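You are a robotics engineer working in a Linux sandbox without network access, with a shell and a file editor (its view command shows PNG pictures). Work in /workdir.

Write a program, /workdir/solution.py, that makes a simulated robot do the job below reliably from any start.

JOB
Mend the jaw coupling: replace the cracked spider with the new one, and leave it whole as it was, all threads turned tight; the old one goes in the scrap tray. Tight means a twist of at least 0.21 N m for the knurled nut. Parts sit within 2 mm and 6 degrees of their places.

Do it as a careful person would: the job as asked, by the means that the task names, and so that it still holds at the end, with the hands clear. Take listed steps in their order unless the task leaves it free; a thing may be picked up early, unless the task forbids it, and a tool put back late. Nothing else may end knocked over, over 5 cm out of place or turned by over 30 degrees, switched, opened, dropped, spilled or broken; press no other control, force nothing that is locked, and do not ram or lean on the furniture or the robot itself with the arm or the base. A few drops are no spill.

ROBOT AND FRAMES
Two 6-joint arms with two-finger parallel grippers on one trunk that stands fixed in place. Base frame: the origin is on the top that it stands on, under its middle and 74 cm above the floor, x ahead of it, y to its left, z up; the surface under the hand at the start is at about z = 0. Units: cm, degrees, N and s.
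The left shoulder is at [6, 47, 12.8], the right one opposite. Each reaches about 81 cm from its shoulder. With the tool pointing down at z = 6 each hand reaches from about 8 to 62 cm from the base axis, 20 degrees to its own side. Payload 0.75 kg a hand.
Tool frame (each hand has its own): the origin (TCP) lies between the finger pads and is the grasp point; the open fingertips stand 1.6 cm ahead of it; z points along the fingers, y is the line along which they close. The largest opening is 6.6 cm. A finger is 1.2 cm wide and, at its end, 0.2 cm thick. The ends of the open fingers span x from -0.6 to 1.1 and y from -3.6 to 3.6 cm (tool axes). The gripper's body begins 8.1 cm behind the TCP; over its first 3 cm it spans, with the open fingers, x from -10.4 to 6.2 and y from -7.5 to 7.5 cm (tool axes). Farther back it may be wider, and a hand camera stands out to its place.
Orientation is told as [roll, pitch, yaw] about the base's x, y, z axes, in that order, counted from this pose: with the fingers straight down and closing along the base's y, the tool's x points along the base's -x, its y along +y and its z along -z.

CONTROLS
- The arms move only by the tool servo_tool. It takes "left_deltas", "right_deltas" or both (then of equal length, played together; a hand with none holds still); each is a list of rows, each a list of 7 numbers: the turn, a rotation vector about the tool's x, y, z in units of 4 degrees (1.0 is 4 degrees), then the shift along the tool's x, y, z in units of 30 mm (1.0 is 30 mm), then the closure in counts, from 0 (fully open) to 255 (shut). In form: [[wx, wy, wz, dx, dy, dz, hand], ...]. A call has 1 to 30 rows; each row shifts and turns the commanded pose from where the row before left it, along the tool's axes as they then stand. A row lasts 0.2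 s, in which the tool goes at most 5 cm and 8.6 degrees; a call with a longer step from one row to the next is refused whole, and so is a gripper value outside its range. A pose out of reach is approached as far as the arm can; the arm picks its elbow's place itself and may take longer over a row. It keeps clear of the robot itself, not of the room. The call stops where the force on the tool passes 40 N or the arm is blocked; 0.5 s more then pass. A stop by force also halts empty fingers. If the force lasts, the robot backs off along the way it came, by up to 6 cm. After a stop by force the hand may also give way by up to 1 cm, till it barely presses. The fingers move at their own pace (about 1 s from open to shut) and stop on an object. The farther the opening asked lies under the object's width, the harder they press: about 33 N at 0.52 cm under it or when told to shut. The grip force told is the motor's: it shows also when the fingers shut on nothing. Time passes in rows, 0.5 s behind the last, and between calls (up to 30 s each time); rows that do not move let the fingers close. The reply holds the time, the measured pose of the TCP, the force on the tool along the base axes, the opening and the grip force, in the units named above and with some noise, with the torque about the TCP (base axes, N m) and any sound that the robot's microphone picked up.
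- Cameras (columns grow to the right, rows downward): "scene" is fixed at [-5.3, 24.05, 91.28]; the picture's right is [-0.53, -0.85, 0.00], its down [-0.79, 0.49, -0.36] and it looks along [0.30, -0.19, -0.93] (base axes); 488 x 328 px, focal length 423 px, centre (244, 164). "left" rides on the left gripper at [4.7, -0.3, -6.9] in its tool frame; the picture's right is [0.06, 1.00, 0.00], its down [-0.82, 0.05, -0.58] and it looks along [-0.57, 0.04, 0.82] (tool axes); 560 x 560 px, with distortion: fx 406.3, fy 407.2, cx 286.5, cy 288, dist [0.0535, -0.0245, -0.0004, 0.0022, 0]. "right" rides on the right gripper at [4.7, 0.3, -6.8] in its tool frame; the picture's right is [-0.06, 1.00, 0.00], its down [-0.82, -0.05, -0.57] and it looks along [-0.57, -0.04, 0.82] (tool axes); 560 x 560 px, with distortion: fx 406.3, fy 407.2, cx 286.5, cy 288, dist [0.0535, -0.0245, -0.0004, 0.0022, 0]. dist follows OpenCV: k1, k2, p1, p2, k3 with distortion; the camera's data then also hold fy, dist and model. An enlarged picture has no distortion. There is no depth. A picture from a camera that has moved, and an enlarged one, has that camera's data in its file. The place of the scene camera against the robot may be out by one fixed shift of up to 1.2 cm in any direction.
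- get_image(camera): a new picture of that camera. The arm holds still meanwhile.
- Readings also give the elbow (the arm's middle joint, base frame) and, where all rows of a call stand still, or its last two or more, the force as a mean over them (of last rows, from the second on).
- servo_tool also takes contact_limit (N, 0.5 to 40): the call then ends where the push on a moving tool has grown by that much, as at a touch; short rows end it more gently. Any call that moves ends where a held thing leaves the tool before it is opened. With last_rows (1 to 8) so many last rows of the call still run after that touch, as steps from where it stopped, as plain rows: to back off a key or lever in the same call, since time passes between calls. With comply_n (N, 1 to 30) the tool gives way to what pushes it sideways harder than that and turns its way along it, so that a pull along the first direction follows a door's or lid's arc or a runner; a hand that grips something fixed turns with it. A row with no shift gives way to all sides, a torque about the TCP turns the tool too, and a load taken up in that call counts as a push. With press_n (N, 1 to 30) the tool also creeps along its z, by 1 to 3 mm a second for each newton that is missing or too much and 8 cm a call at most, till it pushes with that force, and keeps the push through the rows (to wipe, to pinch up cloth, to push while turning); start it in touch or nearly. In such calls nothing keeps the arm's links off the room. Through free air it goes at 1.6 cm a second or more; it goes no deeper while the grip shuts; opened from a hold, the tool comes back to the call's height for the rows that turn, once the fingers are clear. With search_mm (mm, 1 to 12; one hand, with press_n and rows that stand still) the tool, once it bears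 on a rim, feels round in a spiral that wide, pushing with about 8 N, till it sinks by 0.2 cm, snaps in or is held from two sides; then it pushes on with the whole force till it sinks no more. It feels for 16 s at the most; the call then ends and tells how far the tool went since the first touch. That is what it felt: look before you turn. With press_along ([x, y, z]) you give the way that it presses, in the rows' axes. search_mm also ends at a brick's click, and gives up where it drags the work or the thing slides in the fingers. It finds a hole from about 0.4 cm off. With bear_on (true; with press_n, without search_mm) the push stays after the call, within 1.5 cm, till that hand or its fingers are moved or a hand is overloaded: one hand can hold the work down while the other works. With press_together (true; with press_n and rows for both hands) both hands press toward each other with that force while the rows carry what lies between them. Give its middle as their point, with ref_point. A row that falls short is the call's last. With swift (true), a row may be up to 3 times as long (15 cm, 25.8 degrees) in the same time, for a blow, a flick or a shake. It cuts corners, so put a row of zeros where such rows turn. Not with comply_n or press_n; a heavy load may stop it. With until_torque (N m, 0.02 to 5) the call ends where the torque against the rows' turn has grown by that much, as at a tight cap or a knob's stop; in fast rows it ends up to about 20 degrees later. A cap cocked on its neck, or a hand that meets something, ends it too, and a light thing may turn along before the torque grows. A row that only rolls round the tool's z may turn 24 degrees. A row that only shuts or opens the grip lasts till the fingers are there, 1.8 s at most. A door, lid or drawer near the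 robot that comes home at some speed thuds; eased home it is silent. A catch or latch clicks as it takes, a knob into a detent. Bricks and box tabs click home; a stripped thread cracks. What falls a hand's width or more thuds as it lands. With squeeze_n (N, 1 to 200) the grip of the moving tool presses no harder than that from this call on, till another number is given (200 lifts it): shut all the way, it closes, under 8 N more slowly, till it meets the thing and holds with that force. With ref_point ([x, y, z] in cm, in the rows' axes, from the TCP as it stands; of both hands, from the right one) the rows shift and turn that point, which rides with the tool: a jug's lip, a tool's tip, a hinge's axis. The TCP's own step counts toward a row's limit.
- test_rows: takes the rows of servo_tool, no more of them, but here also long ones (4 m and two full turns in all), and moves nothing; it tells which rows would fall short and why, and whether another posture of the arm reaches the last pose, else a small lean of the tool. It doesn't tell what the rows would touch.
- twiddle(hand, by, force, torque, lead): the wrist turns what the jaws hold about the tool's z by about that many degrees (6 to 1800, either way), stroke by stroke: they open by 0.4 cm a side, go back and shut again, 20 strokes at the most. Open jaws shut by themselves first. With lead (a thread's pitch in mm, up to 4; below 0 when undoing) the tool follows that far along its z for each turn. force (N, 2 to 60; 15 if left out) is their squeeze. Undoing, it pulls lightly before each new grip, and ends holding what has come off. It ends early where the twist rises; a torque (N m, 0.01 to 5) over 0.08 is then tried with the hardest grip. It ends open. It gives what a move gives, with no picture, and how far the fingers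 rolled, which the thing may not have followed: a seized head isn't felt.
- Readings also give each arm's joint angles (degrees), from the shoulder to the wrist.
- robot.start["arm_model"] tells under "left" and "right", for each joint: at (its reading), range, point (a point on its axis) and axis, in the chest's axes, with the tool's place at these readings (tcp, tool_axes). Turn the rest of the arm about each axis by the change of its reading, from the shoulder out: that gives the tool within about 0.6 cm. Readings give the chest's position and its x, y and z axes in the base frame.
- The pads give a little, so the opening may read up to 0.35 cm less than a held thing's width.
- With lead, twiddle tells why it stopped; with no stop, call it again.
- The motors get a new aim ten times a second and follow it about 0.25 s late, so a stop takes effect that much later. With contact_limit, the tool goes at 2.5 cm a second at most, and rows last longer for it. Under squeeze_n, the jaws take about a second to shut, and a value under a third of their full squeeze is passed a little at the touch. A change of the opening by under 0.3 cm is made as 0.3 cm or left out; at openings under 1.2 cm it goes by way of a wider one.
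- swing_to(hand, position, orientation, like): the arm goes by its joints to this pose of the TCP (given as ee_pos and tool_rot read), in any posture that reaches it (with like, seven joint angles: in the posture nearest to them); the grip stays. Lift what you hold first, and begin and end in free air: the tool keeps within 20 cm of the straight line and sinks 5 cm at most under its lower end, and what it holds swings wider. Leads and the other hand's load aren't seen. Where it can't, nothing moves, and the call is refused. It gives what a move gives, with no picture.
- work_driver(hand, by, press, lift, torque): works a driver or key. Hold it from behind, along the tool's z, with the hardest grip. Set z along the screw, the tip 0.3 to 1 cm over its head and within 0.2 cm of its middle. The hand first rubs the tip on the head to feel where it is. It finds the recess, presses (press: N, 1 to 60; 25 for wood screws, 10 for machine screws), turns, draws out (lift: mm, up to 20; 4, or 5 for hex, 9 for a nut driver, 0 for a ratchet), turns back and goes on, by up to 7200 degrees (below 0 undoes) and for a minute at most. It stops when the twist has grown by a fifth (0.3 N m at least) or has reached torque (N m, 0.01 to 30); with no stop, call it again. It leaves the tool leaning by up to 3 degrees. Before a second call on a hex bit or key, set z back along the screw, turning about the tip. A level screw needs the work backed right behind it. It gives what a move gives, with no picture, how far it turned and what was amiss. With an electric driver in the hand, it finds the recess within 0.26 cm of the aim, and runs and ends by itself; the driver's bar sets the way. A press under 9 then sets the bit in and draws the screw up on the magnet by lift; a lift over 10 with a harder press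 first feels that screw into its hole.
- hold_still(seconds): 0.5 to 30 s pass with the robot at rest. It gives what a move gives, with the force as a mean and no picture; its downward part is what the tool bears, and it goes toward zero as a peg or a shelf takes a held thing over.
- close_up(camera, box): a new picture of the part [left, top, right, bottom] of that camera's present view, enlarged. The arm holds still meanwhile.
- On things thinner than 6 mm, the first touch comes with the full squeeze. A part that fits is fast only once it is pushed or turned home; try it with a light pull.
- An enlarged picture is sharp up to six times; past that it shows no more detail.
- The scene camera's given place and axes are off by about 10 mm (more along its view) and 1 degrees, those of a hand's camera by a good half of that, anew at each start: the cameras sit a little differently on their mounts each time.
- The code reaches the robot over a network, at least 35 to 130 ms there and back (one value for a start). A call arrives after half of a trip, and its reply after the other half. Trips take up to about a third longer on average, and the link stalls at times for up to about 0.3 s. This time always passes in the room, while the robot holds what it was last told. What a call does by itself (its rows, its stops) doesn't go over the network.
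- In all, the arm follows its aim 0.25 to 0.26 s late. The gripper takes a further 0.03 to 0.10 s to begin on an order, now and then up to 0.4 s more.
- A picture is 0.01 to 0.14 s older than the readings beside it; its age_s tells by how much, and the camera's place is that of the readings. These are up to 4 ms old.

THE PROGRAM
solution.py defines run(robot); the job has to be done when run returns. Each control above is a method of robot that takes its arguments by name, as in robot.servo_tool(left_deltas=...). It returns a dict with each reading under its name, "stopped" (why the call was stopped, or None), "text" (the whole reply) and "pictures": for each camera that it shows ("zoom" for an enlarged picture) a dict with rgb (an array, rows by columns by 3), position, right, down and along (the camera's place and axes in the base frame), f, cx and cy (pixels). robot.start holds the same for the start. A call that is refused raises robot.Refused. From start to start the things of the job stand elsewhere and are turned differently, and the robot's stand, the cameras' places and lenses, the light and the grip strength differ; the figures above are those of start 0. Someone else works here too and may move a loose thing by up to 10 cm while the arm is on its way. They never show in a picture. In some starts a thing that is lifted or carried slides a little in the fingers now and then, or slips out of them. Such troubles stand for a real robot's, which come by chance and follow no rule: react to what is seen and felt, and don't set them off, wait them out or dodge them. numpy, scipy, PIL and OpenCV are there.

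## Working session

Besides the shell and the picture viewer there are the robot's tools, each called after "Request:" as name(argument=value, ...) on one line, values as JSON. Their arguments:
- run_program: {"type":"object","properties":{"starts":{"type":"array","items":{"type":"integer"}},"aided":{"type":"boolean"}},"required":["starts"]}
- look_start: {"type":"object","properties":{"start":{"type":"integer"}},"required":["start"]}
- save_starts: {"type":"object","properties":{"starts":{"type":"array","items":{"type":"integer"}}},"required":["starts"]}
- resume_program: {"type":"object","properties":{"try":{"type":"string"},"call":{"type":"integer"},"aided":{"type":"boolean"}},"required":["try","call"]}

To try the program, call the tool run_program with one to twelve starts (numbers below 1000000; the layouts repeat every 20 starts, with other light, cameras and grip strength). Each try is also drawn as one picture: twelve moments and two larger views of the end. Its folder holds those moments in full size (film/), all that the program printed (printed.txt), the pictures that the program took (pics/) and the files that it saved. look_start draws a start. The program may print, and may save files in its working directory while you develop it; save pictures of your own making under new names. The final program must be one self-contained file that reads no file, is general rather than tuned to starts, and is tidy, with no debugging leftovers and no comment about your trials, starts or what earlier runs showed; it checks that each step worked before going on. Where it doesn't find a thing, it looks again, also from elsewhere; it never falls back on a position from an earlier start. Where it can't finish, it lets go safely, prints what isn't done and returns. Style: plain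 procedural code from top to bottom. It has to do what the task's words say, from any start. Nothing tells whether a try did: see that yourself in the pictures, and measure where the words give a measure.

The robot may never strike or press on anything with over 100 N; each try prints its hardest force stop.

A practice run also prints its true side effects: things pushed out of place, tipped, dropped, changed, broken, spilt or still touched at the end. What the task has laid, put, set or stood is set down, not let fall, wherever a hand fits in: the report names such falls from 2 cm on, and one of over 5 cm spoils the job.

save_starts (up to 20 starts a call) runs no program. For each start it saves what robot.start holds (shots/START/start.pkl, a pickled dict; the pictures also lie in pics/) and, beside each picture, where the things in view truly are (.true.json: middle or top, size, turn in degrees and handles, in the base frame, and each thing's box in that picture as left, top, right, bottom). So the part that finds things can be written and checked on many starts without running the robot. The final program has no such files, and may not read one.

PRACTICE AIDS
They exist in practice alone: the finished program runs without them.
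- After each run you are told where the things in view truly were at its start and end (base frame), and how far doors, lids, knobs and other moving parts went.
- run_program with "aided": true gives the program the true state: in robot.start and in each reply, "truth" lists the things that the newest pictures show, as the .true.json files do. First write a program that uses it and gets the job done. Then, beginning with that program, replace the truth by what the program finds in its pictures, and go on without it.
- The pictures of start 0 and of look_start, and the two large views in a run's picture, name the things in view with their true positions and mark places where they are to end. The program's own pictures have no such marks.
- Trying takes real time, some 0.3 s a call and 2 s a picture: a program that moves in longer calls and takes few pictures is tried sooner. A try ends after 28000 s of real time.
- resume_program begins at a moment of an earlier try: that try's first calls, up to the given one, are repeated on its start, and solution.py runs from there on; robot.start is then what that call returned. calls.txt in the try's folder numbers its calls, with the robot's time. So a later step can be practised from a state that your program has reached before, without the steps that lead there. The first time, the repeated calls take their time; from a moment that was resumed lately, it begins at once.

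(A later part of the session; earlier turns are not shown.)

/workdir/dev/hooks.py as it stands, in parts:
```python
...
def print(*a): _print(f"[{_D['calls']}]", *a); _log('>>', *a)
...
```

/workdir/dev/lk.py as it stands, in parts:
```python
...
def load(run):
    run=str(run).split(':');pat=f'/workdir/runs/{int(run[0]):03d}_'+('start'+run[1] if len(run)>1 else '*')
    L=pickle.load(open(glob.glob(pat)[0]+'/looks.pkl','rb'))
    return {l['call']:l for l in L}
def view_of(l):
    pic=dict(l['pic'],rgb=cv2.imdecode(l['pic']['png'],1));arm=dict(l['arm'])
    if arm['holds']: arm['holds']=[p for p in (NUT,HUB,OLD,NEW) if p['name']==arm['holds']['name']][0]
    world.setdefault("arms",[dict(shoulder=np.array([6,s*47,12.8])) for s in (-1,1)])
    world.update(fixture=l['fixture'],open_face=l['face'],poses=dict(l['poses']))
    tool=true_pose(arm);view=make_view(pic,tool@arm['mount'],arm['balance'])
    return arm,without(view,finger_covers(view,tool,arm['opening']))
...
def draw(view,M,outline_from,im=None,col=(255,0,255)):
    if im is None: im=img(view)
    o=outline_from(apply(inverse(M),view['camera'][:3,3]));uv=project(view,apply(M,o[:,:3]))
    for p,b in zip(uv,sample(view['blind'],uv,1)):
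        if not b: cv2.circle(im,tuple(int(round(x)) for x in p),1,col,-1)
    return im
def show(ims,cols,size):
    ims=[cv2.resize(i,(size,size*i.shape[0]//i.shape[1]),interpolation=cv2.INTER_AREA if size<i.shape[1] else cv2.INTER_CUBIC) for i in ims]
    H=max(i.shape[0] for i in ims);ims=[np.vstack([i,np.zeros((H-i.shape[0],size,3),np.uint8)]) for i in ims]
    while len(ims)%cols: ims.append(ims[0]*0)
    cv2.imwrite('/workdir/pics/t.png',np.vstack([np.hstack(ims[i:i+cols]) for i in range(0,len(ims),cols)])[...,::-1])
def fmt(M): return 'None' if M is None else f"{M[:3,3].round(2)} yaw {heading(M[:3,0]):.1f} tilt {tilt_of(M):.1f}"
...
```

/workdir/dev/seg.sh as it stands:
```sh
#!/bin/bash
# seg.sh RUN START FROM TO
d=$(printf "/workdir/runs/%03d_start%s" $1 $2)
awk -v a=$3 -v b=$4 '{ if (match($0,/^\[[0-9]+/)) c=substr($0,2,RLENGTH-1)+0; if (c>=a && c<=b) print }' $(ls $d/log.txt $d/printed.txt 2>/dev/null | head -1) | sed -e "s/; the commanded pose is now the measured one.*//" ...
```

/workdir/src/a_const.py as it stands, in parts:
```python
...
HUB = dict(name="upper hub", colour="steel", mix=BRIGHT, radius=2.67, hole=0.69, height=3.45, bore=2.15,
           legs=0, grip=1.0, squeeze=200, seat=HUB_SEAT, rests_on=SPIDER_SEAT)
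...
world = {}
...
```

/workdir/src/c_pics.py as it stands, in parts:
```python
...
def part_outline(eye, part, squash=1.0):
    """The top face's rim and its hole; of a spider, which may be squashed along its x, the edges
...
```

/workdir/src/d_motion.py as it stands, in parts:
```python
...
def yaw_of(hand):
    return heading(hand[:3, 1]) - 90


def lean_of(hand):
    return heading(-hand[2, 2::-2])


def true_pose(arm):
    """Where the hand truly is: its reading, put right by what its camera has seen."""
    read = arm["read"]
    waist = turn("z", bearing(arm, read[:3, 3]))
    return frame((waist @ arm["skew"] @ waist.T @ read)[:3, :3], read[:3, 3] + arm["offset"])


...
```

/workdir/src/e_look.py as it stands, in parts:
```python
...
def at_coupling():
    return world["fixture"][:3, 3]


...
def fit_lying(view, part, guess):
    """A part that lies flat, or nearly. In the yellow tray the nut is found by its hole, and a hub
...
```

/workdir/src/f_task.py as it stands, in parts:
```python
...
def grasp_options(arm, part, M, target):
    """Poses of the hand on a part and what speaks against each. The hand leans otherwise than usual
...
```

Request:
run_program(starts=[0,3,7,9,10,2,5,8,12,17], aided=true)

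```text
start 0: the program ran to its end; ended at 982 s after 725 calls; force stops 0; side effects: wc nut was dropped, not set down; wc hub was dropped, not set down; picture: runs/023_start0/film.png
truly, at the start (base frame, cm): new spider middle [21.5, -6.6, 0.8], turned 156.0 degrees; upper coupling hub middle [29.0, 5.0, 9.4], turned -90.0 degrees; knurled nut middle [29.0, 5.0, 11.7], turned -90.0 degrees; cracked spider middle [29.0, 5.0, 8.2], turned -90.0 degrees; scrap top [25.7, 23.2, 0.4], turned -53.0 degrees; scrap tray middle [25.7, 23.2, 1.5], turned -53.0 degrees; leaflet middle [53.0, 9.4, 13.3], turned -103.0 degrees
truly, at the end (base frame, cm): 
[249] nut [25.7, -4.2, 0.6] 0 -> tilt 0 rounds 1  from call 206
[366] nut [7.5, 10.0, 0.6] 180 -> tilt 0 rounds 3  flip from call 284
[486] nut [14.4, 11.8, 0.6] 180 -> tilt 0 rounds 3  flip from call 400
[568] new spider [13.9, 11.4, 1.5] 15 -> tilt 0 rounds 1  from call 520
[609] new spider [18.7, 14.6, 0.8] 180 -> tilt 180 rounds 0  from call 600
[636] LOST new spider
[725] LOST upper hub

start 3: the program ran to its end; ended at 654 s after 492 calls; force stops 0; side effects: wc nut was dropped, not set down; picture: runs/023_start3/film.png
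truly, at the start (base frame, cm): new spider middle [20.4, -11.6, 0.8], turned 135.0 degrees; upper coupling hub middle [29.0, 0.0, 9.4], turned -90.0 degrees; knurled nut middle [29.0, 0.0, 11.7], turned -90.0 degrees; cracked spider middle [29.0, 0.0, 8.2], turned -90.0 degrees; scrap top [29.2, 16.4, 0.4], turned -92.0 degrees; scrap tray middle [29.2, 16.4, 1.5], turned -92.0 degrees; leaflet middle [53.9, 5.5, 13.3], turned -100.0 degrees
truly, at the end (base frame, cm): 
[257] nut [10.0, 4.1, 0.6] 0 -> tilt 0 rounds 1  from call 196
[290] nut [17.7, -8.6, 0.6] 0 -> tilt 0 rounds 0  from call 284
[350] nut [17.8, -3.0, 0.6] 0 -> tilt 0 rounds 1  M from call 312
[399] new spider [28.4, -15.3, 0.8] 0 -> tilt 0 rounds 0  from call 396
[421] LOST new spider
[492] LOST upper hub

start 7: the program ran to its end; ended at 943 s after 738 calls; force stops 0; side effects: none; picture: runs/023_start7/film.png
truly, at the start (base frame, cm): new spider middle [26.0, -16.6, 0.8], turned -153.0 degrees; upper coupling hub middle [34.0, -5.0, 9.4], turned -90.0 degrees; knurled nut middle [34.0, -5.0, 11.7], turned -90.0 degrees; cracked spider middle [34.0, -5.0, 8.2], turned -90.0 degrees; scrap top [24.4, 17.9, 0.4], turned -74.0 degrees; scrap tray middle [24.4, 17.9, 1.5], turned -74.0 degrees; leaflet middle [59.5, -7.9, 13.3], turned -81.0 degrees
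truly, at the end (base frame, cm): new spider middle [-1.3, -36.7, 2.7], turned -154.0 degrees; upper coupling hub middle [19.2, -11.5, 1.7], turned -56.0 degrees; knurled nut middle [36.2, -19.9, 0.6], turned -7.0 degrees; cracked spider middle [34.0, -5.0, 8.2], turned -90.0 degrees; scrap top [24.4, 17.9, 0.4], turned -74.0 degrees; scrap tray middle [24.4, 17.9, 1.5], turned -74.0 degrees; leaflet middle [59.5, -7.9, 13.3], turned -81.0 degrees
[134] Trying again: the nut slipped out of the fingers.
[261] nut [25.9, -1.0, 0.6] 0 -> tilt 0 rounds 1  from call 208
[296] nut [12.1, -11.2, 0.6] 0 -> tilt 0 rounds 0  from call 282
[363] nut [34.8, -14.3, 0.6] 0 -> tilt 0 rounds 1  from call 320
[434] FAILED new spider ([-1.3, -36.7, 2.7], 90) the new spider is nowhere to be seen from call 391
[738] FAILED upper hub None  from call 479

start 9: the program ran to its end; ended at 1043 s after 859 calls; force stops 0; side effects: wc nut was dropped, not set down; wc hub was dropped, not set down; picture: runs/023_start9/film.png
truly, at the start (base frame, cm): new spider middle [18.2, -28.1, 0.8], turned 122.0 degrees; upper coupling hub middle [24.0, -5.0, 9.4], turned -90.0 degrees; knurled nut middle [24.0, -5.0, 11.7], turned -90.0 degrees; cracked spider middle [24.0, -5.0, 8.2], turned -90.0 degrees; scrap top [19.0, 18.8, 0.4], turned -98.0 degrees; leaflet middle [48.1, -16.1, 13.3], turned -96.0 degrees; scrap tray middle [19.0, 18.8, 1.5], turned -98.0 degrees
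truly, at the end (base frame, cm): new spider middle [24.9, -25.1, 0.8], turned 108.0 degrees; upper coupling hub middle [18.2, -18.2, 1.7], turned -49.0 degrees; knurled nut middle [17.2, 8.7, 0.6], turned 48.0 degrees; cracked spider middle [24.0, -5.0, 8.2], turned -90.0 degrees; scrap top [19.2, 21.6, 0.4], turned -106.0 degrees; leaflet middle [48.1, -16.1, 13.3], turned -96.0 degrees; scrap tray middle [19.2, 21.6, 1.5], turned -106.0 degrees
[273] nut [2.7, -5.7, 0.6] 0 -> tilt 0 rounds 3  M M from call 182
[482] FAILED nut ([13.1, -5.1, 1.5], 90)  M M M M M M M M from call 294
[586] new spider [22.9, -12.9, 1.4] 166 -> tilt None rounds 1  from call 542
[640] Trying again: the upper hub slipped out of the fingers.
[754] upper hub [15.5, -12.2, 1.7] 0 -> tilt 0 rounds 1  M from call 741
[859] upper hub [11.4, -11.1, 1.7] 180 -> tilt 0 rounds 2  from call 778

start 10: the program ran to its end; ended at 537 s after 418 calls; force stops 0; side effects: wc nut on the floor; wc hub was dropped, not set down; wc nut was dropped, not set down; picture: runs/023_start10/film.png
truly, at the start (base frame, cm): new spider middle [17.0, -14.8, 0.8], turned 110.0 degrees; upper coupling hub middle [24.0, 5.0, 9.4], turned -90.0 degrees; knurled nut middle [24.0, 5.0, 11.7], turned -90.0 degrees; cracked spider middle [24.0, 5.0, 8.2], turned -90.0 degrees; scrap top [21.7, 22.9, 0.4], turned -86.0 degrees; leaflet middle [48.2, 6.7, 13.3], turned -101.0 degrees; scrap tray middle [21.7, 22.9, 1.5], turned -86.0 degrees
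truly, at the end (base frame, cm): 
[146] Trying again: the nut slipped out of the fingers.
[289] nut [21.5, 14.1, 0.6] 0 -> tilt 0 rounds 2  M from call 233
[310] LOST nut
[336] LOST new spider
[418] LOST upper hub

start 2: the program ran to its end; ended at 969 s after 662 calls; force stops 0; side effects: wc hub on the floor; wc nut was dropped, not set down; wc hub was dropped, not set down; picture: runs/023_start2/film.png
truly, at the start (base frame, cm): new spider middle [25.8, -16.7, 0.8], turned -57.0 degrees; upper coupling hub middle [34.0, -5.0, 9.4], turned -90.0 degrees; knurled nut middle [34.0, -5.0, 11.7], turned -90.0 degrees; cracked spider middle [34.0, -5.0, 8.2], turned -90.0 degrees; scrap top [41.2, 16.7, 0.4], turned -94.0 degrees; leaflet middle [59.6, -16.1, 13.3], turned -104.0 degrees; scrap tray middle [41.2, 16.7, 1.5], turned -94.0 degrees
truly, at the end (base frame, cm): new spider middle [35.2, -15.4, 0.8], turned 29.0 degrees; knurled nut middle [51.5, -3.5, 1.5], turned -141.0 degrees; cracked spider middle [34.0, -5.0, 8.2], turned -90.0 degrees; scrap top [41.2, 16.7, 0.4], turned -94.0 degrees; scrap tray middle [41.2, 16.7, 1.5], turned -94.0 degrees
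[133] Trying again: the nut slipped out of the fingers.
[286] nut [22.6, -4.4, 0.6] 180 -> tilt 0 rounds 3  flip from call 215
[312] nut [22.5, -10.3, 0.6] 0 -> tilt 0 rounds 0  from call 307
[376] FAILED nut ([51.5, -3.5, 1.5], 90) the nut is nowhere to be seen from call 333
[415] new spider [10.7, -19.7, 0.8] 180 -> tilt 180 rounds 0  from call 404
[496] new spider [44.9, -17.9, 2.8] 90 -> tilt 180 rounds 1  from call 436
[524] new spider [35.2, -15.4, 0.8] 0 -> tilt 0 rounds 0  from call 517
[554] Trying again: the upper hub slipped out of the fingers.
[662] LOST upper hub

start 5: the program ran to its end; ended at 1146 s after 827 calls; force stops 0; side effects: none; picture: runs/023_start5/film.png
truly, at the start (base frame, cm): new spider middle [46.4, -29.9, 0.8], turned -101.0 degrees; upper coupling hub middle [34.0, -5.0, 9.4], turned -90.0 degrees; knurled nut middle [34.0, -5.0, 11.7], turned -90.0 degrees; cracked spider middle [34.0, -5.0, 8.2], turned -90.0 degrees; scrap top [25.8, 18.9, 0.4], turned -107.0 degrees; scrap tray middle [25.8, 18.9, 1.5], turned -107.0 degrees; leaflet middle [57.9, 4.9, 13.3], turned -71.0 degrees
truly, at the end (base frame, cm): new spider middle [39.4, -17.9, 0.8], turned -147.0 degrees; upper coupling hub middle [29.6, -34.1, 2.7], turned -18.0 degrees; knurled nut middle [3.8, 4.0, 1.5], turned -114.0 degrees; cracked spider middle [34.0, -5.0, 8.2], turned -90.0 degrees; scrap top [25.8, 18.9, 0.4], turned -107.0 degrees; scrap tray middle [25.8, 18.9, 1.5], turned -107.0 degrees
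[242] FAILED nut ([3.8, 4.0, 1.5], 90) the nut is nowhere to be seen from call 197
[285] new spider [32.0, -20.2, 0.8] 180 -> tilt 180 rounds 0  from call 273
[354] new spider [25.0, -15.9, 0.8] 180 -> tilt None rounds 1  from call 308
[433] new spider [27.2, -3.1, 1.7] 159 -> tilt 180 rounds 1  from call 375
[735] upper hub [11.2, 13.6, 1.7] 180 -> tilt 0 rounds 5  from call 508
[827] FAILED upper hub ([29.6, -34.1, 2.7], 90) the upper hub is nowhere to be seen from call 753

start 8: the program ran to its end; ended at 657 s after 476 calls; force stops 0; side effects: wc nut was dropped, not set down; picture: runs/023_start8/film.png
truly, at the start (base frame, cm): new spider middle [34.7, -14.5, 0.8], turned -58.0 degrees; upper coupling hub middle [34.0, 0.0, 9.4], turned -90.0 degrees; knurled nut middle [34.0, 0.0, 11.7], turned -90.0 degrees; cracked spider middle [34.0, 0.0, 8.2], turned -90.0 degrees; scrap top [35.4, 27.8, 0.4], turned -88.0 degrees; scrap tray middle [35.4, 27.8, 1.5], turned -88.0 degrees; leaflet middle [62.5, 11.2, 13.3], turned -87.0 degrees
truly, at the end (base frame, cm): 
[289] nut [23.3, -0.6, 0.6] 180 -> tilt None rounds 4  M flip from call 196
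[317] nut [19.6, 0.8, 0.6] 0 -> tilt 0 rounds 0  from call 311
[344] LOST nut
[370] LOST new spider
[401] Trying again: the upper hub slipped out of the fingers.
[476] LOST upper hub

start 12: the program ran to its end; ended at 516 s after 355 calls; force stops 0; side effects: none; picture: runs/023_start12/film.png
truly, at the start (base frame, cm): new spider middle [39.6, -23.2, 0.8], turned -87.0 degrees; upper coupling hub middle [29.0, -5.0, 9.4], turned -90.0 degrees; knurled nut middle [29.0, -5.0, 11.7], turned -90.0 degrees; cracked spider middle [29.0, -5.0, 8.2], turned -90.0 degrees; scrap top [28.2, 21.2, 0.4], turned -117.0 degrees; scrap tray middle [28.2, 21.2, 1.5], turned -117.0 degrees; leaflet middle [51.3, 4.8, 13.3], turned -89.0 degrees
truly, at the end (base frame, cm): 
[202] nut [17.9, -14.9, 0.6] 0 -> tilt 0 rounds 0  from call 191
[264] FAILED nut None the nut is nowhere to be seen from call 215
[288] LOST new spider
[319] Trying again: the upper hub slipped out of the fingers.
[355] LOST upper hub

start 17: the program ran to its end; ended at 618 s after 389 calls; force stops 0; side effects: none; picture: runs/023_start17/film.png
truly, at the start (base frame, cm): new spider middle [18.0, -16.2, 0.8], turned -77.0 degrees; upper coupling hub middle [29.0, 0.0, 9.4], turned -90.0 degrees; knurled nut middle [29.0, 0.0, 11.7], turned -90.0 degrees; cracked spider middle [29.0, 0.0, 8.2], turned -90.0 degrees; scrap top [18.8, 15.6, 0.4], turned -69.0 degrees; scrap tray middle [18.8, 15.6, 1.5], turned -69.0 degrees; leaflet middle [52.6, 0.0, 13.3], turned -106.0 degrees
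truly, at the end (base frame, cm): 
[185] LOST nut
[217] LOST new spider
[389] FAILED upper hub None the upper hub is nowhere to be seen from call 305
```

```bash
cd /workdir && dev/seg.sh 23 17 165 190 170 | tail -12; echo ...; dev/seg.sh 23 17 285 330 170 | grep -v settle| tail -22; echo ...;  dev/seg.sh 23 12 205 240 170| grep -v settle | tail -20; python - <<'E'
exec(open('dev/lk.py').read().split("if __name__")[0])
import os
ims=[]
for d,c in (('023_start17',185),('023_start8',344),('023_start3',421),('023_start12',288)):
    fs=sorted(f for f in os.listdir(f'runs/{d}/pics') if f.endswith('scene.png'));print(fs)
    f=min(fs,key=lambda f:abs(int(f.split('_')[0])-c));ims.append(cv2.imread(f'runs/{d}/pics/{f}')[...,::-1])
show(ims,2,488)
E
```

```text
[167 246s]  settle -> n=0 [-0.03 -0.13  0.  ] [ 0.3 -0.3  0.2]
[169 249s]  climb -> True n=2 to [ 26.86 -15.19   1.87] at [ 26.76 -15.21   1.87]
[172 252s]  settle -> n=3 [-0.    0.05  0.13] [ 0.7 -0.3 -0.1]
[173 252s]  see_part -> nut q 0.82/1 [ 26.8  -15.19   1.07] yaw -45.4 tilt 2.0 TRUE [26.6, -14.7, 0.6] 108.0 0
[176 256s] pick_up -> opening 2.86
[179 265s] !! servo_tool left the tool (dev drop) ['heard: thud']
[180 267s] !! hold_still None []
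[180 267s] let_go 
[182 273s] !! hold_still None []
[185 278s] >> LOST nut
[185 278s] hover_over new spider
[188 282s]  see_part -> new spider q 1.00/1 [ 17.82 -17.38   1.15] yaw 11.4 tilt 1.8 
...
[287 432s]   see_part -> upper hub q 0.95/2 None 
[295 446s]   see_part -> upper hub q 0.91/2 [ 28.11 -12.75   3.54] yaw 0.6 tilt 5.0 
[299 452s]   see_part -> upper hub q 0.66/29 [19.66 -7.78  3.9 ] yaw 0.6 tilt 2.9 
[302 458s]   see_part -> upper hub q 0.86/2 [15.85 -6.08  3.33] yaw 0.6 tilt 1.2 
[305 463s]   see_part -> upper hub q 0.81/2 [ 29.02 -13.22   3.51] yaw 0.7 tilt 5.6 
[305 463s]  hover_over -> right yaw 32 lean 45
[305 463s] let_go 
[307 466s] hover_over upper hub
[311 472s]  see_part -> upper hub q 0.64/29 None 
[317 484s]  see_part -> upper hub q 0.79/2 [ 28.86 -13.03   3.53] yaw 0.7 tilt 5.6 
[321 490s]  see_part -> upper hub q 0.76/38 None 
[325 496s]  see_part -> upper hub q 0.36/30 None 
[330 508s]  see_part -> upper hub q 0.95/9 None 
...
[205 294s]  see_part -> nut q 0.83/1 [ 17.24 -14.61   1.28] yaw 6.2 tilt 1.0 TRUE [17.9, -14.9, 0.6] -14.0 0
[208 297s]  climb -> True n=3 to [ 17.07 -14.52   1.98] at [ 17.03 -14.59   1.93]
[209 297s]  see_part -> nut q 0.76/36 [ 17.21 -14.59   1.19] yaw 6.2 tilt 1.9 TRUE [17.9, -14.9, 0.6] -14.0 0
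[212 301s] pick_up -> opening 2.9
[214 306s] !! servo_tool stopped in row 10 (right hand): the held thing left the tool
[215 308s] !! hold_still None []
[215 308s] mishap the nut slipped out of the fingers
[215 308s] let_go 
[216 310s] hover_over nut
[219 314s]  see_part -> nut q 0.59/86 None TRUE [5.8, 34.4, 1.5] -85.0 90
[222 319s]  fit_fixture -> q 0.92/1 [28.16 -4.78 12.65] yaw -0.1 tilt 0.1
[222 319s]  see_part -> nut q 0.17/22 None TRUE [5.8, 34.4, 1.5] -85.0 90
[228 328s]  see_part -> nut q 0.68/86 None 
['000_scene.png', '015_scene.png', '030_scene.png', '219_scene.png', '254_scene.png', '311_scene.png', '357_scene.png']
['000_scene.png', '015_scene.png', '029_scene.png', '229_scene.png', '352_scene.png', '387_scene.png', '414_scene.png', '523_scene.png']
['000_scene.png', '015_scene.png', '029_scene.png', '228_scene.png', '238_scene.png', '322_scene.png', '352_scene.png', '440_scene.png', '466_scene.png', '539_scene.png']
['000_scene.png', '015_scene.png', '029_scene.png', '223_scene.png', '229_scene.png', '259_scene.png', '327_scene.png', '365_scene.png', '396_scene.png']
```

View /workdir/pics/t.png

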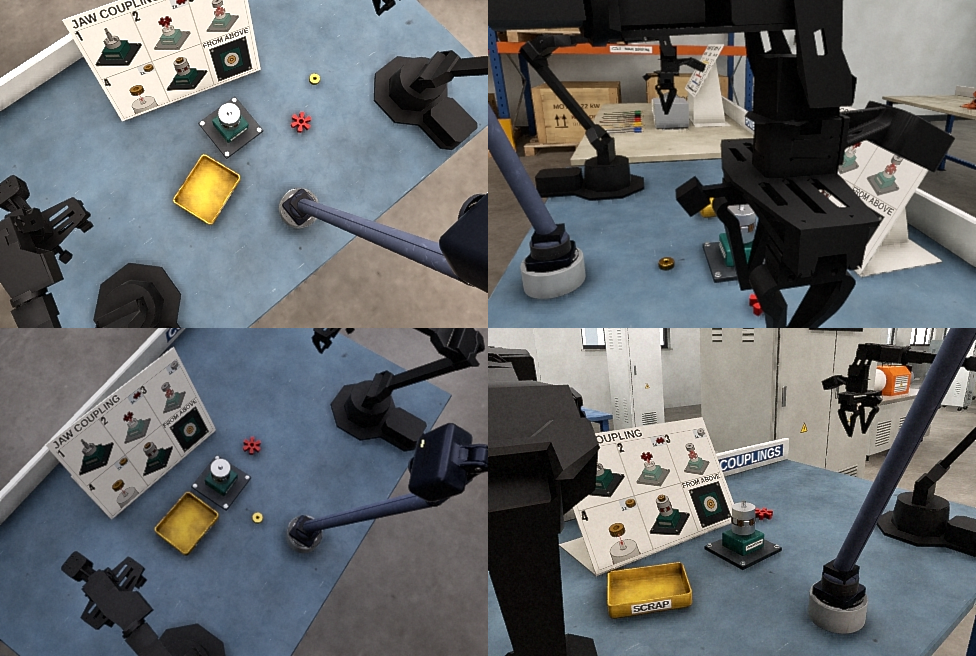

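```bash
cd /workdir && dev/seg.sh 23 17 217 306 170 | grep -v "settle\|fit_fix"; python dev/lk.py 23:17 4 330 287 295 299 302 305 311 321 330
```

```text
[217 336s] >> LOST new spider
[217 336s] take_off CKPT
[217 336s]  hover_over upper hub
[220 342s]   see_part -> upper hub q 0.87/1 [29.12 -0.68 11.22] yaw -0.7 tilt 0.3 
[220 342s]  hover_over -> right yaw -267 lean 5
[220 342s]  pick_up upper hub
[222 343s]   see_part -> upper hub q 0.89/1 [29.12 -0.7  11.22] yaw -0.7 tilt 0.4 
[231 353s]   climb -> True n=4 to [29.11 -0.58 11.27] at [29.15 -0.56 11.14]
[232 353s]   see_part -> upper hub q 0.59/14 [29.11 -0.66 11.16] yaw -0.7 tilt 0.5 
[244 366s]   climb -> True n=10 to [29.1  -0.54 16.85] at [29.21 -0.29 17.35] part [29.22 -0.41 17.37] yaw -1.7 tilt 1.5
[244 366s]  pick_up -> opening 5.29
[244 366s]  free_spot -> [16. -6.  0.]
[244 366s]  set_down [16. -6.  0.]
[247 370s]   see_in_hand -> q 0.78/1 op 5.29 [ 0.09 -0.   -0.01] at [15.87 -6.16  8.43] yaw -0.4 tilt 2.1 
[253 377s]   climb -> True n=4 to [15.99 -5.91  4.15] at [16.01 -6.11  3.69] part [16.02 -6.2   3.7 ] yaw 0.6 tilt 2.4
[257 380s]   climb -> False n=4 to [15.99 -5.91  2.65] at [16.02 -6.01  3.42] part [16.03 -6.1   3.43] yaw 0.6 tilt 2.3
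[257 380s]   let_go [16.03 -6.1   3.43] yaw 0.6 tilt 2.3 lean 0
[259 383s] let_go 
[261 385s] take_off CKPT
[261 385s]  hover_over upper hub
[264 390s]   see_part -> upper hub q 0.85/2 [ 28.86 -13.36   3.54] yaw 0.7 tilt 5.5 
[268 396s]   see_part -> upper hub q 0.80/31 None 
[274 408s]   see_part -> upper hub q 0.81/2 [ 29.12 -13.2    3.57] yaw 0.7 tilt 6.0 
[278 414s]   see_part -> upper hub q 1.00/52 None 
[282 420s]   see_part -> upper hub q 0.40/44 None 
[287 432s]   see_part -> upper hub q 0.95/2 None 
[295 446s]   see_part -> upper hub q 0.91/2 [ 28.11 -12.75   3.54] yaw 0.6 tilt 5.0 
[299 452s]   see_part -> upper hub q 0.66/29 [19.66 -7.78  3.9 ] yaw 0.6 tilt 2.9 
[302 458s]   see_part -> upper hub q 0.86/2 [15.85 -6.08  3.33] yaw 0.6 tilt 1.2 
[305 463s]   see_part -> upper hub q 0.81/2 [ 29.02 -13.22   3.51] yaw 0.7 tilt 5.6 
[305 463s]  hover_over -> right yaw 32 lean 45
[305 463s] let_go 
```

View /workdir/pics/t.png

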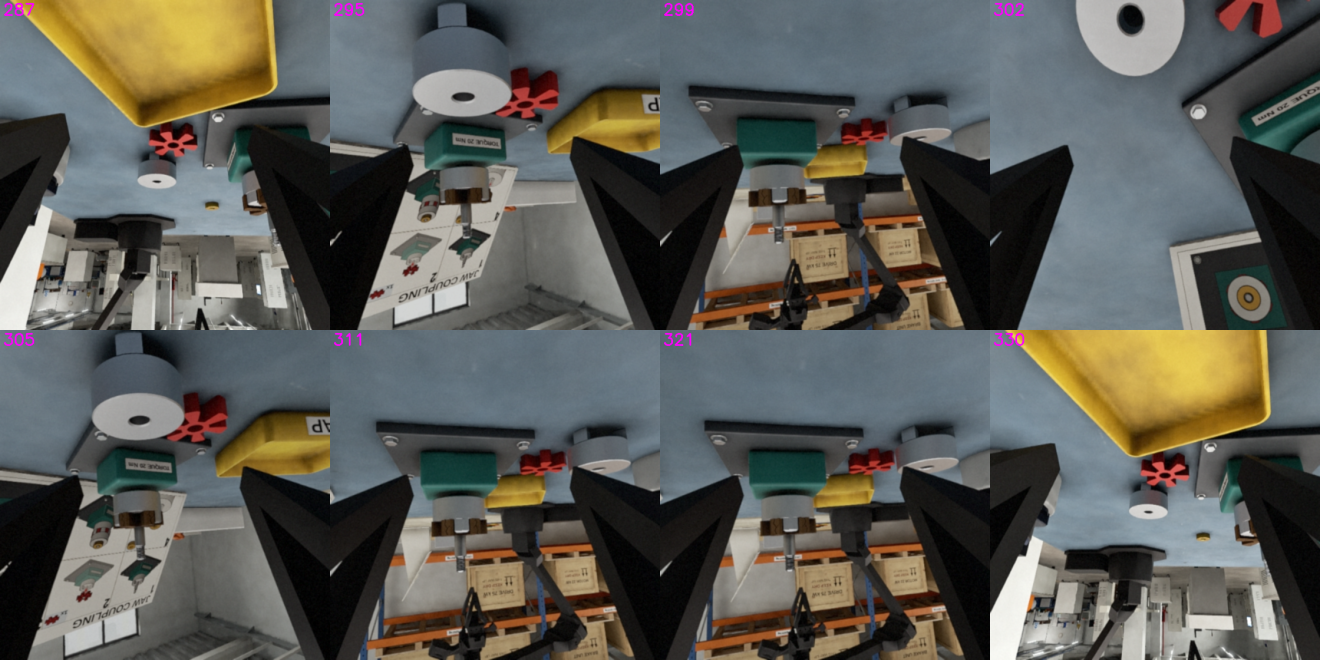

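```bash
cd /workdir && python - <<'E'
exec(open('dev/lk.py').read().split("if __name__")[0])
import re
L=load('23:17');w=pickle.load(open('runs/023_start17/ckpt_261.pkl','rb'));world.update(w)
_f=fit
def fit(s,start,*a,**k):
    r=_f(s,start,*a,**k);print('   ',fmt(start),'->',fmt(r[0]),round(r[1],2));return r
ims=[]
for c in (264,305):
    l=L[c];arm,v=view_of(l);print(c,fmt(l['guess']),true_pose(arm)[:3,3],yaw_of(true_pose(arm)),lean_of(true_pose(arm)))
    M=fit_lying(v,HUB,l['guess']);im=draw(v,M,lambda e:part_outline(e,HUB));draw(v,l['guess'],lambda e:part_outline(e,HUB),im,(0,255,0));ims.append(im)
show(ims,2,500)
print({k:fmt(M) for k,M in L[264]['poses'].items()})
world['poses']=L[264]['poses'];world['tried']=[]
for arm in world['arms']: print(sorted([(round(c),round(yaw_of(h)),round(lean_of(h))) for c,h in grasp_options(arm,HUB,L[264]['guess'],at_coupling())])[:8])
E
```

```text
264 [16.03 -6.1   3.43] yaw 0.6 tilt 0.0 [11.72524614 -8.56796939  8.89924065] 31.03851933273164 45.59151897768476
    [16.03 -6.1   3.43] yaw 0.6 tilt 0.0 -> [15.89 -5.88  3.44] yaw 0.6 tilt 1.7 0.21
    [ 28.94 -13.25   3.45] yaw 0.6 tilt 0.0 -> [ 28.86 -13.36   3.54] yaw 0.7 tilt 5.5 0.85
305 [15.85 -6.08  3.33] yaw 0.6 tilt 1.2 [11.47375747 -8.63846942  8.95648666] 31.971775490419788 45.39847542951827
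    [15.85 -6.08  3.33] yaw 0.6 tilt 1.2 -> [15.52 -5.9   3.55] yaw 0.6 tilt 2.2 0.21
    [ 29.   -13.08   3.45] yaw 0.6 tilt 0.0 -> [ 29.02 -13.22   3.51] yaw 0.7 tilt 5.6 0.81
{'tray': '[18.94 15.06  0.  ] yaw 112.5 tilt 0.0', 'new spider': '[20.1   6.06 15.69] yaw 152.7 tilt 0.0', 'nut': '[ 23.04 -10.6   15.37] yaw 5.6 tilt 0.0', 'upper hub': '[16.03 -6.1   3.43] yaw 0.6 tilt 0.0', 'cracked spider': '[29.14 -0.64  8.9 ] yaw -0.7 tilt 0.0'}
[(40, 31, 45), (70, 1, 5), (71, -269, 5), (71, -14, 5), (71, 16, 5), (72, -29, 5), (73, -254, 5), (73, -44, 5)]
[(69, -64, 7), (69, -49, 7), (69, -34, 7), (70, -19, 7), (70, -4, 7), (71, -79, 7), (71, 11, 7), (74, -169, 7)]
```

View /workdir/pics/t.png

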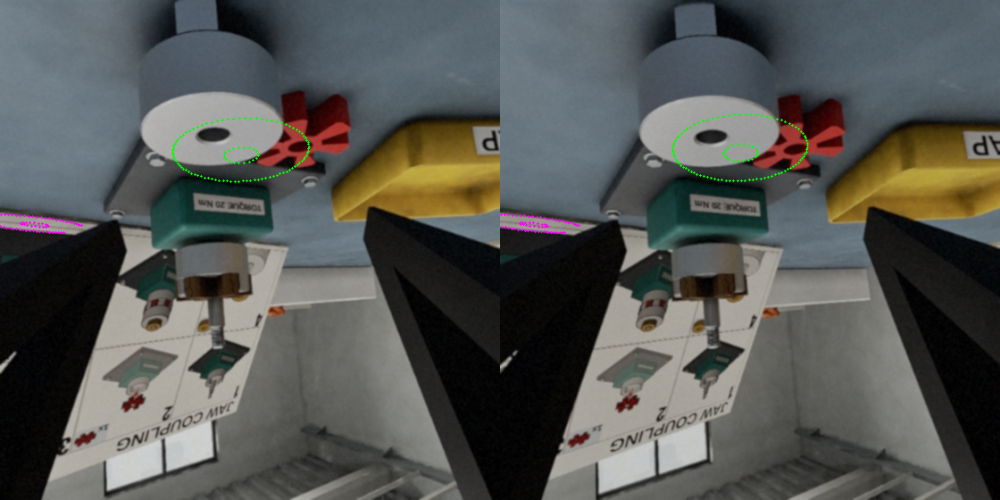

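```bash
cd /workdir && dev/seg.sh 23 9 294 345 170 | grep -v "fit_fix"; echo ....; dev/seg.sh 23 5 753 800 170 | grep -v "fit_fix\|settle"
```

```text
[294 389s] DROP nut {'name': 'knurled nut', 'centre': [13.1, -5.1, 1.5], 'size': [2.9, 2.9, 1.2], 'yaw': -97.0, 'tilt': 90, 'foot_top_z': [-0.5, 3.5]}
[294 389s] hover_over nut
[297 395s]  match_shape -> [12.16 -4.77  1.52] yaw 110.5 tilt 87.6 toward 176 q 0.91 floor 0.0
[297 395s]  match_shape -> [13.89 12.41  1.87] yaw 48.5 tilt 45.4 toward 79 q 0.42 floor 0.0
[297 395s]  see_part -> nut q 0.60/104 [12.16 -4.77  1.52] yaw 110.5 tilt 87.6 TRUE [13.1, -5.1, 1.5] -97.0 90
[298 398s]  !! servo_tool None ["right hand out of reach, approached as far as the arm can: row 3 (row 3: the arm would meet the robot's body; short by 0.3 cm and 2.0 deg
[299 399s]  !! servo_tool None ["right hand out of reach, approached as far as the arm can: row 1 (row 1: the arm would meet the robot's body; short by 0.5 cm and 5.0 deg
[300 399s]  match_shape -> [12.13 -4.37  1.62] yaw 107.4 tilt 87.0 toward 174 q 1.09 floor 0.0
[300 399s]  see_part -> nut q 0.82/65 [12.13 -4.37  1.62] yaw 107.4 tilt 87.0 TRUE [13.1, -5.1, 1.5] -97.0 90
[300 399s] hover_over -> right yaw -190 lean -20
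[300 399s] pick_up nut
[301 401s]  !! servo_tool None ["right hand out of reach, approached as far as the arm can: row 1 (row 1: the arm would meet the robot's body; short by 1.0 cm and 3.0 deg
[302 402s]  !! servo_tool None ["right hand out of reach, approached as far as the arm can: row 1 (row 1: the arm would meet the robot's body; short by 1.0 cm and 3.0 deg
[303 403s]  !! servo_tool None ["right hand out of reach, approached as far as the arm can: row 1 (row 1: the arm would meet the robot's body; short by 1.0 cm and 3.0 deg
[304 404s]  !! servo_tool None ["right hand out of reach, approached as far as the arm can: row 1 (row 1: the arm would meet the robot's body; short by 1.0 cm and 3.0 deg
[305 404s]  !! servo_tool None ["right hand out of reach, approached as far as the arm can: row 1 (row 1: the arm would meet the robot's body; short by 0.9 cm and 3.0 deg
[306 405s]  !! servo_tool None ["right hand out of reach, approached as far as the arm can: row 1 (row 1: the arm would meet the robot's body; short by 1.0 cm and 3.0 deg
[306 405s]  settle -> n=6 [ 1.81 -0.94 -4.42] [ -1.1 -14.3   4.4]
[307 405s]  match_shape -> [12.11 -4.36  1.51] yaw 105.7 tilt 87.0 toward 174 q 1.13 floor 0.0
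[307 405s]  see_part -> nut q 0.90/51 [12.11 -4.36  1.51] yaw 105.7 tilt 87.0 TRUE [13.1, -5.1, 1.5] -97.0 90
[308 407s]  !! servo_tool None ["right hand out of reach, approached as far as the arm can: row 1 (row 1: the arm would meet the robot's body; short by 0.7 cm and 5.0 deg
[309 408s]  !! servo_tool None ["right hand out of reach, approached as far as the arm can: row 1 (row 1: the arm would meet the robot's body; short by 0.6 cm and 5.0 deg
[310 409s]  !! servo_tool None ["right hand out of reach, approached as far as the arm can: row 1 (row 1: the arm would meet the robot's body; short by 0.7 cm and 5.0 deg
[311 410s]  !! servo_tool None ["right hand out of reach, approached as far as the arm can: row 1 (row 1: the arm would meet the robot's body; short by 0.7 cm and 5.0 deg
[312 410s]  !! servo_tool None ["right hand out of reach, approached as far as the arm can: row 1 (row 1: the arm would meet the robot's body; short by 0.7 cm and 5.0 deg
[313 411s]  !! servo_tool None ["right hand out of reach, approached as far as the arm can: row 1 (row 1: the arm would meet the robot's body; short by 0.7 cm and 5.0 deg
[313 411s]  settle -> n=6 [ 1.83 -0.91 -0.07] [ -1.1 -14.3   4. ]
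[320 418s]  !! servo_tool None ["right hand out of reach, approached as far as the arm can: row 1 (row 1: the arm would meet the robot's body; short by 0.4 cm and 0.0 deg
[321 419s]  climb -> False n=8 to [12.18 -4.37  2.35] at [12.21 -4.91  4.24]
[321 419s] mishap the fingers met something beside the nut
[321 419s] let_go 
[323 421s] hover_over nut
[324 422s]  !! servo_tool None ["right hand out of reach, approached as far as the arm can: row 1 (row 1: the arm would meet the robot's body; short by 1.2 cm and 1.0 deg
[325 422s]  !! servo_tool None ["right hand out of reach, approached as far as the arm can: row 1 (row 1: the arm would meet the robot's body; short by 0.7 cm and 7.0 deg
[326 422s]  match_shape -> [13.32 -4.58  1.55] yaw 86.1 tilt 93.6 toward -8 q 0.99 floor 0.0
[326 422s]  see_part -> nut q 0.70/37 [12.13 -4.43  1.63] yaw 86.1 tilt 86.4 TRUE [13.1, -5.1, 1.5] -97.0 90
[326 422s] hover_over -> right yaw -188 lean -40
[326 422s] pick_up nut
[327 425s]  !! servo_tool None ["right hand out of reach, approached as far as the arm can: row 1 (row 1: the arm would meet the robot's body; short by 0.6 cm and 7.0 deg
[328 425s]  !! servo_tool None ["right hand out of reach, approached as far as the arm can: row 1 (row 1: the arm would meet the robot's body; short by 0.6 cm and 7.0 deg
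[329 426s]  !! servo_tool None ["right hand out of reach, approached as far as the arm can: row 1 (row 1: the arm would meet the robot's body; short by 0.6 cm and 7.0 deg
[330 427s]  !! servo_tool None ["right hand out of reach, approached as far as the arm can: row 1 (row 1: the arm would meet the robot's body; short by 0.6 cm and 7.0 deg
[331 428s]  !! servo_tool None ["right hand out of reach, approached as far as the arm can: row 1 (row 1: the arm would meet the robot's body; short by 0.6 cm and 7.0 deg
[332 428s]  !! servo_tool None ["right hand out of reach, approached as far as the arm can: row 1 (row 1: the arm would meet the robot's body; short by 0.5 cm and 7.0 deg
[332 428s]  settle -> n=6 [ 0.93  0.06 -2.68] [ -2.3 -33.8   1.6]
[333 428s]  match_shape -> [13.36 -4.61  1.51] yaw 82.3 tilt 90.5 toward -8 q 0.99 floor 0.0
[333 428s]  see_part -> nut q 0.69/37 [12.17 -4.43  1.52] yaw 82.3 tilt 89.5 TRUE [13.1, -5.1, 1.5] -97.0 90
[334 430s]  !! servo_tool None ["right hand out of reach, approached as far as the arm can: row 1 (row 1: the arm would meet the robot's body; short by 0.2 cm and 7.0 deg
[335 431s]  !! servo_tool None ["right hand out of reach, approached as far as the arm can: row 1 (row 1: the arm would meet the robot's body; short by 0.2 cm and 7.0 deg
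[336 432s]  !! servo_tool None ["right hand out of reach, approached as far as the arm can: row 1 (row 1: the arm would meet the robot's body; short by 0.2 cm and 7.0 deg
[337 433s]  !! servo_tool None ["right hand out of reach, approached as far as the arm can: row 1 (row 1: the arm would meet the robot's body; short by 0.2 cm and 7.0 deg
[338 433s]  !! servo_tool None ["right hand out of reach, approached as far as the arm can: row 1 (row 1: the arm would meet the robot's body; short by 0.2 cm and 7.0 deg
[339 434s]  !! servo_tool None ["right hand out of reach, approached as far as the arm can: row 1 (row 1: the arm would meet the robot's body; short by 0.2 cm and 7.0 deg
[339 434s]  settle -> n=6 [ 0.97  0.07 -0.05] [ -2.6 -33.8   0.9]
[342 437s]  climb -> False n=3 to [11.97 -4.41  2.15] at [11.73 -4.67  6.56]
[342 437s] mishap the fingers met something beside the nut
[342 437s] let_go 
[344 439s] hover_over nut
[345 440s]  !! servo_tool None ["right hand out of reach, approached as far as the arm can: row 1 (row 1: the arm would meet the robot's body; short by 0.4 cm and 0.0 deg
....
[753 1025s] DROP upper hub {'name': 'upper coupling hub', 'centre': [29.6, -34.1, 2.7], 'size': [5.3, 5.3, 3.4], 'yaw': -18.0, 'tilt': 90, 'foot_top_z': [0.1, 5.4]}
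[753 1025s] hover_over upper hub
[756 1029s]  see_part -> upper hub q 0.45/44 None TRUE [29.6, -34.1, 2.7] -18.0 90
[762 1038s]  match_shape -> [ 29.46 -35.12   2.7 ] yaw -16.0 tilt 89.9 toward -105 q 0.88 floor 0.0
[762 1038s]  see_part -> upper hub q 0.75/42 [ 29.46 -35.12   2.7 ] yaw -16.0 tilt 89.9 TRUE [29.6, -34.1, 2.7] -18.0 90
[765 1042s]  match_shape -> [ 29.24 -34.99   2.24] yaw 21.6 tilt 121.1 toward -106 q 0.37 floor 0.0
[765 1042s]  see_part -> upper hub q 0.62/68 None TRUE [29.6, -34.1, 2.7] -18.0 90
[768 1048s]  see_part -> upper hub q 0.00/2 None TRUE [29.6, -34.1, 2.7] -18.0 90
[773 1057s]  see_part -> upper hub q 0.34/16 None TRUE [29.6, -34.1, 2.7] -18.0 90
[781 1069s]  match_shape -> [ 29.54 -34.83   2.64] yaw -7.3 tilt 96.1 toward -105 q 0.88 floor 0.0
[781 1069s]  see_part -> upper hub q 0.72/42 [ 29.54 -34.83   2.64] yaw -7.3 tilt 96.1 TRUE [29.6, -34.1, 2.7] -18.0 90
[784 1074s]  see_part -> upper hub q 0.90/36 None TRUE [29.6, -34.1, 2.7] -18.0 90
[790 1084s]  match_shape -> [ 29.48 -34.78   2.64] yaw -4.6 tilt 97.9 toward -103 q 0.81 floor 0.0
[790 1084s]  see_part -> upper hub q 0.58/42 [ 29.48 -34.78   2.64] yaw -4.6 tilt 97.9 TRUE [29.6, -34.1, 2.7] -18.0 90
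[793 1088s]  see_part -> upper hub q 0.85/36 None TRUE [29.6, -34.1, 2.7] -18.0 90
```

```bash
cd /workdir && dev/seg.sh 23 5 508 735 170 | grep  "hover_over ->\|see_part\|let_go \[\|mishap\|!!\|set_down" | awk 'NR<60'; echo ....; dev/seg.sh 23 7 479 600 170 | grep "hover_over ->\|set_down"
```

```text
[511 716s]  see_part -> upper hub q 0.46/58 None TRUE [11.2, 13.6, 1.7] 110.0 180
[517 727s]  see_part -> upper hub q 0.74/29 [10.53 14.68  0.01] yaw 4.0 tilt 179.5 TRUE [11.2, 13.6, 1.7] 110.0 180
[520 734s]  see_part -> upper hub q 0.71/15 [10.92 16.13 -0.63] yaw 4.0 tilt 179.2 TRUE [11.2, 13.6, 1.7] 110.0 180
[520 734s] hover_over -> left yaw -188 lean -40
[524 738s]  see_part -> upper hub q 0.75/1 [10.85 15.86 -0.65] yaw 4.0 tilt 179.0 TRUE [11.2, 13.6, 1.7] 110.0 180
[535 749s] set_down [21.  2.  0.]
[549 766s]  let_go [20.86  2.23  2.49] yaw -150.6 tilt 95.9 lean 45
[558 784s]  see_part -> upper hub q 0.73/68 [20.05  1.75  2.62] yaw 55.2 tilt 90.2 TRUE [18.9, 1.5, 2.7] -127.0 90
[558 784s] hover_over -> right yaw -213 lean -20
[561 788s]  see_part -> upper hub q 0.61/40 [19.88  1.93  2.63] yaw 57.6 tilt 93.2 TRUE [18.9, 1.5, 2.7] -127.0 90
[572 801s] set_down [ 28. -17.   0.]
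[582 816s]  let_go [ 27.52 -17.31   2.3 ] yaw -99.1 tilt 71.6 lean -42
[588 823s]  see_part -> upper hub q 0.83/1 [ 29.05 -16.65   3.36] yaw -98.0 tilt 17.0 TRUE [29.7, -17.7, 2.4] 76.0 55
[588 823s] hover_over -> right yaw 1 lean -0
[590 825s]  see_part -> upper hub q 0.75/15 [ 28.94 -16.51   3.54] yaw -99.5 tilt 10.8 TRUE [29.7, -17.7, 2.4] 76.0 55
[600 833s]  see_part -> upper hub q 0.55/15 [ 29.17 -16.31   3.39] yaw -100.9 tilt 25.4 TRUE [29.7, -17.7, 2.4] 76.0 55
[607 840s] set_down [ 28. -17.   0.]
[621 854s]  let_go [ 27.72 -17.09   3.77] yaw -59.8 tilt 1.8 lean -8
[627 860s]  see_part -> upper hub q 0.84/2 [ 26.99 -16.91   3.6 ] yaw -60.3 tilt 18.3 TRUE [27.5, -17.3, 2.4] 113.0 55
[627 860s] hover_over -> right yaw 53 lean 4
[630 864s]  see_part -> upper hub q 0.82/2 [ 26.9  -16.72   3.65] yaw -60.2 tilt 2.3 TRUE [27.5, -17.3, 2.4] 113.0 55
[639 871s]  see_part -> upper hub q 0.61/29 [ 26.87 -16.82   3.78] yaw -58.7 tilt 20.1 TRUE [27.5, -17.3, 2.4] 113.0 55
[643 876s] set_down [ 28. -17.   0.]
[659 892s]  let_go [ 27.98 -17.15   3.5 ] yaw -120.2 tilt 0.7 lean -10
[666 900s]  see_part -> upper hub q 0.75/70 [ 26.44 -16.94   3.51] yaw -121.3 tilt 55.0 TRUE [27.7, -18.3, 2.4] 56.0 55
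[669 905s]  see_part -> upper hub q 0.36/68 None TRUE [27.7, -18.3, 2.4] 56.0 55
[675 916s]  see_part -> upper hub q 0.77/70 [ 26.41 -16.95   3.52] yaw -121.2 tilt 55.0 TRUE [27.7, -18.3, 2.4] 56.0 55
[678 922s]  see_part -> upper hub q 0.34/68 None TRUE [27.7, -18.3, 2.4] 56.0 55
[681 928s]  see_part -> upper hub q 0.42/58 None TRUE [27.7, -18.3, 2.4] 56.0 55
[686 936s]  see_part -> upper hub q 0.64/70 None TRUE [27.7, -18.3, 2.4] 56.0 55
[694 950s]  see_part -> upper hub q 0.76/70 [ 26.42 -16.88   3.5 ] yaw -122.1 tilt 55.0 TRUE [27.7, -18.3, 2.4] 56.0 55
[697 956s]  see_part -> upper hub q 0.69/68 [ 26.46 -17.28   3.52] yaw -123.0 tilt 55.0 TRUE [27.7, -18.3, 2.4] 56.0 55
[697 956s] hover_over -> right yaw -15 lean -20
[699 959s]  see_part -> upper hub q 0.58/68 [ 26.49 -17.22   3.53] yaw -121.6 tilt 53.9 TRUE [27.7, -18.3, 2.4] 56.0 55
[712 973s] set_down [ 28. -17.   0.]
[726 986s]  let_go [ 27.44 -17.31   3.53] yaw -146.3 tilt 32.3 lean -42
[733 995s]  see_part -> upper hub q 0.90/2 [ 30.02 -18.07   3.41] yaw -146.3 tilt 0.7 TRUE [29.8, -19.3, 1.7] 28.0 0
[735 996s]  see_part -> upper hub q 0.85/1 [ 30.03 -18.24   3.46] yaw -146.3 tilt 1.0 TRUE [29.8, -19.3, 1.7] 28.0 0
[735 996s] hover_over -> right yaw 66 lean 4
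....
[479 686s]  hover_over -> right yaw 6 lean 30
[483 690s] hover_over -> right yaw 6 lean 30
[497 706s] set_down [ 21. -13.   0.]
[517 725s] hover_over -> right yaw 6 lean 30
[528 737s] set_down [ 21. -13.   0.]
[548 756s] hover_over -> right yaw 6 lean 30
[561 770s] set_down [ 21. -13.   0.]
[582 789s] hover_over -> right yaw 5 lean 30
[592 800s] set_down [ 21. -13.   0.]
```

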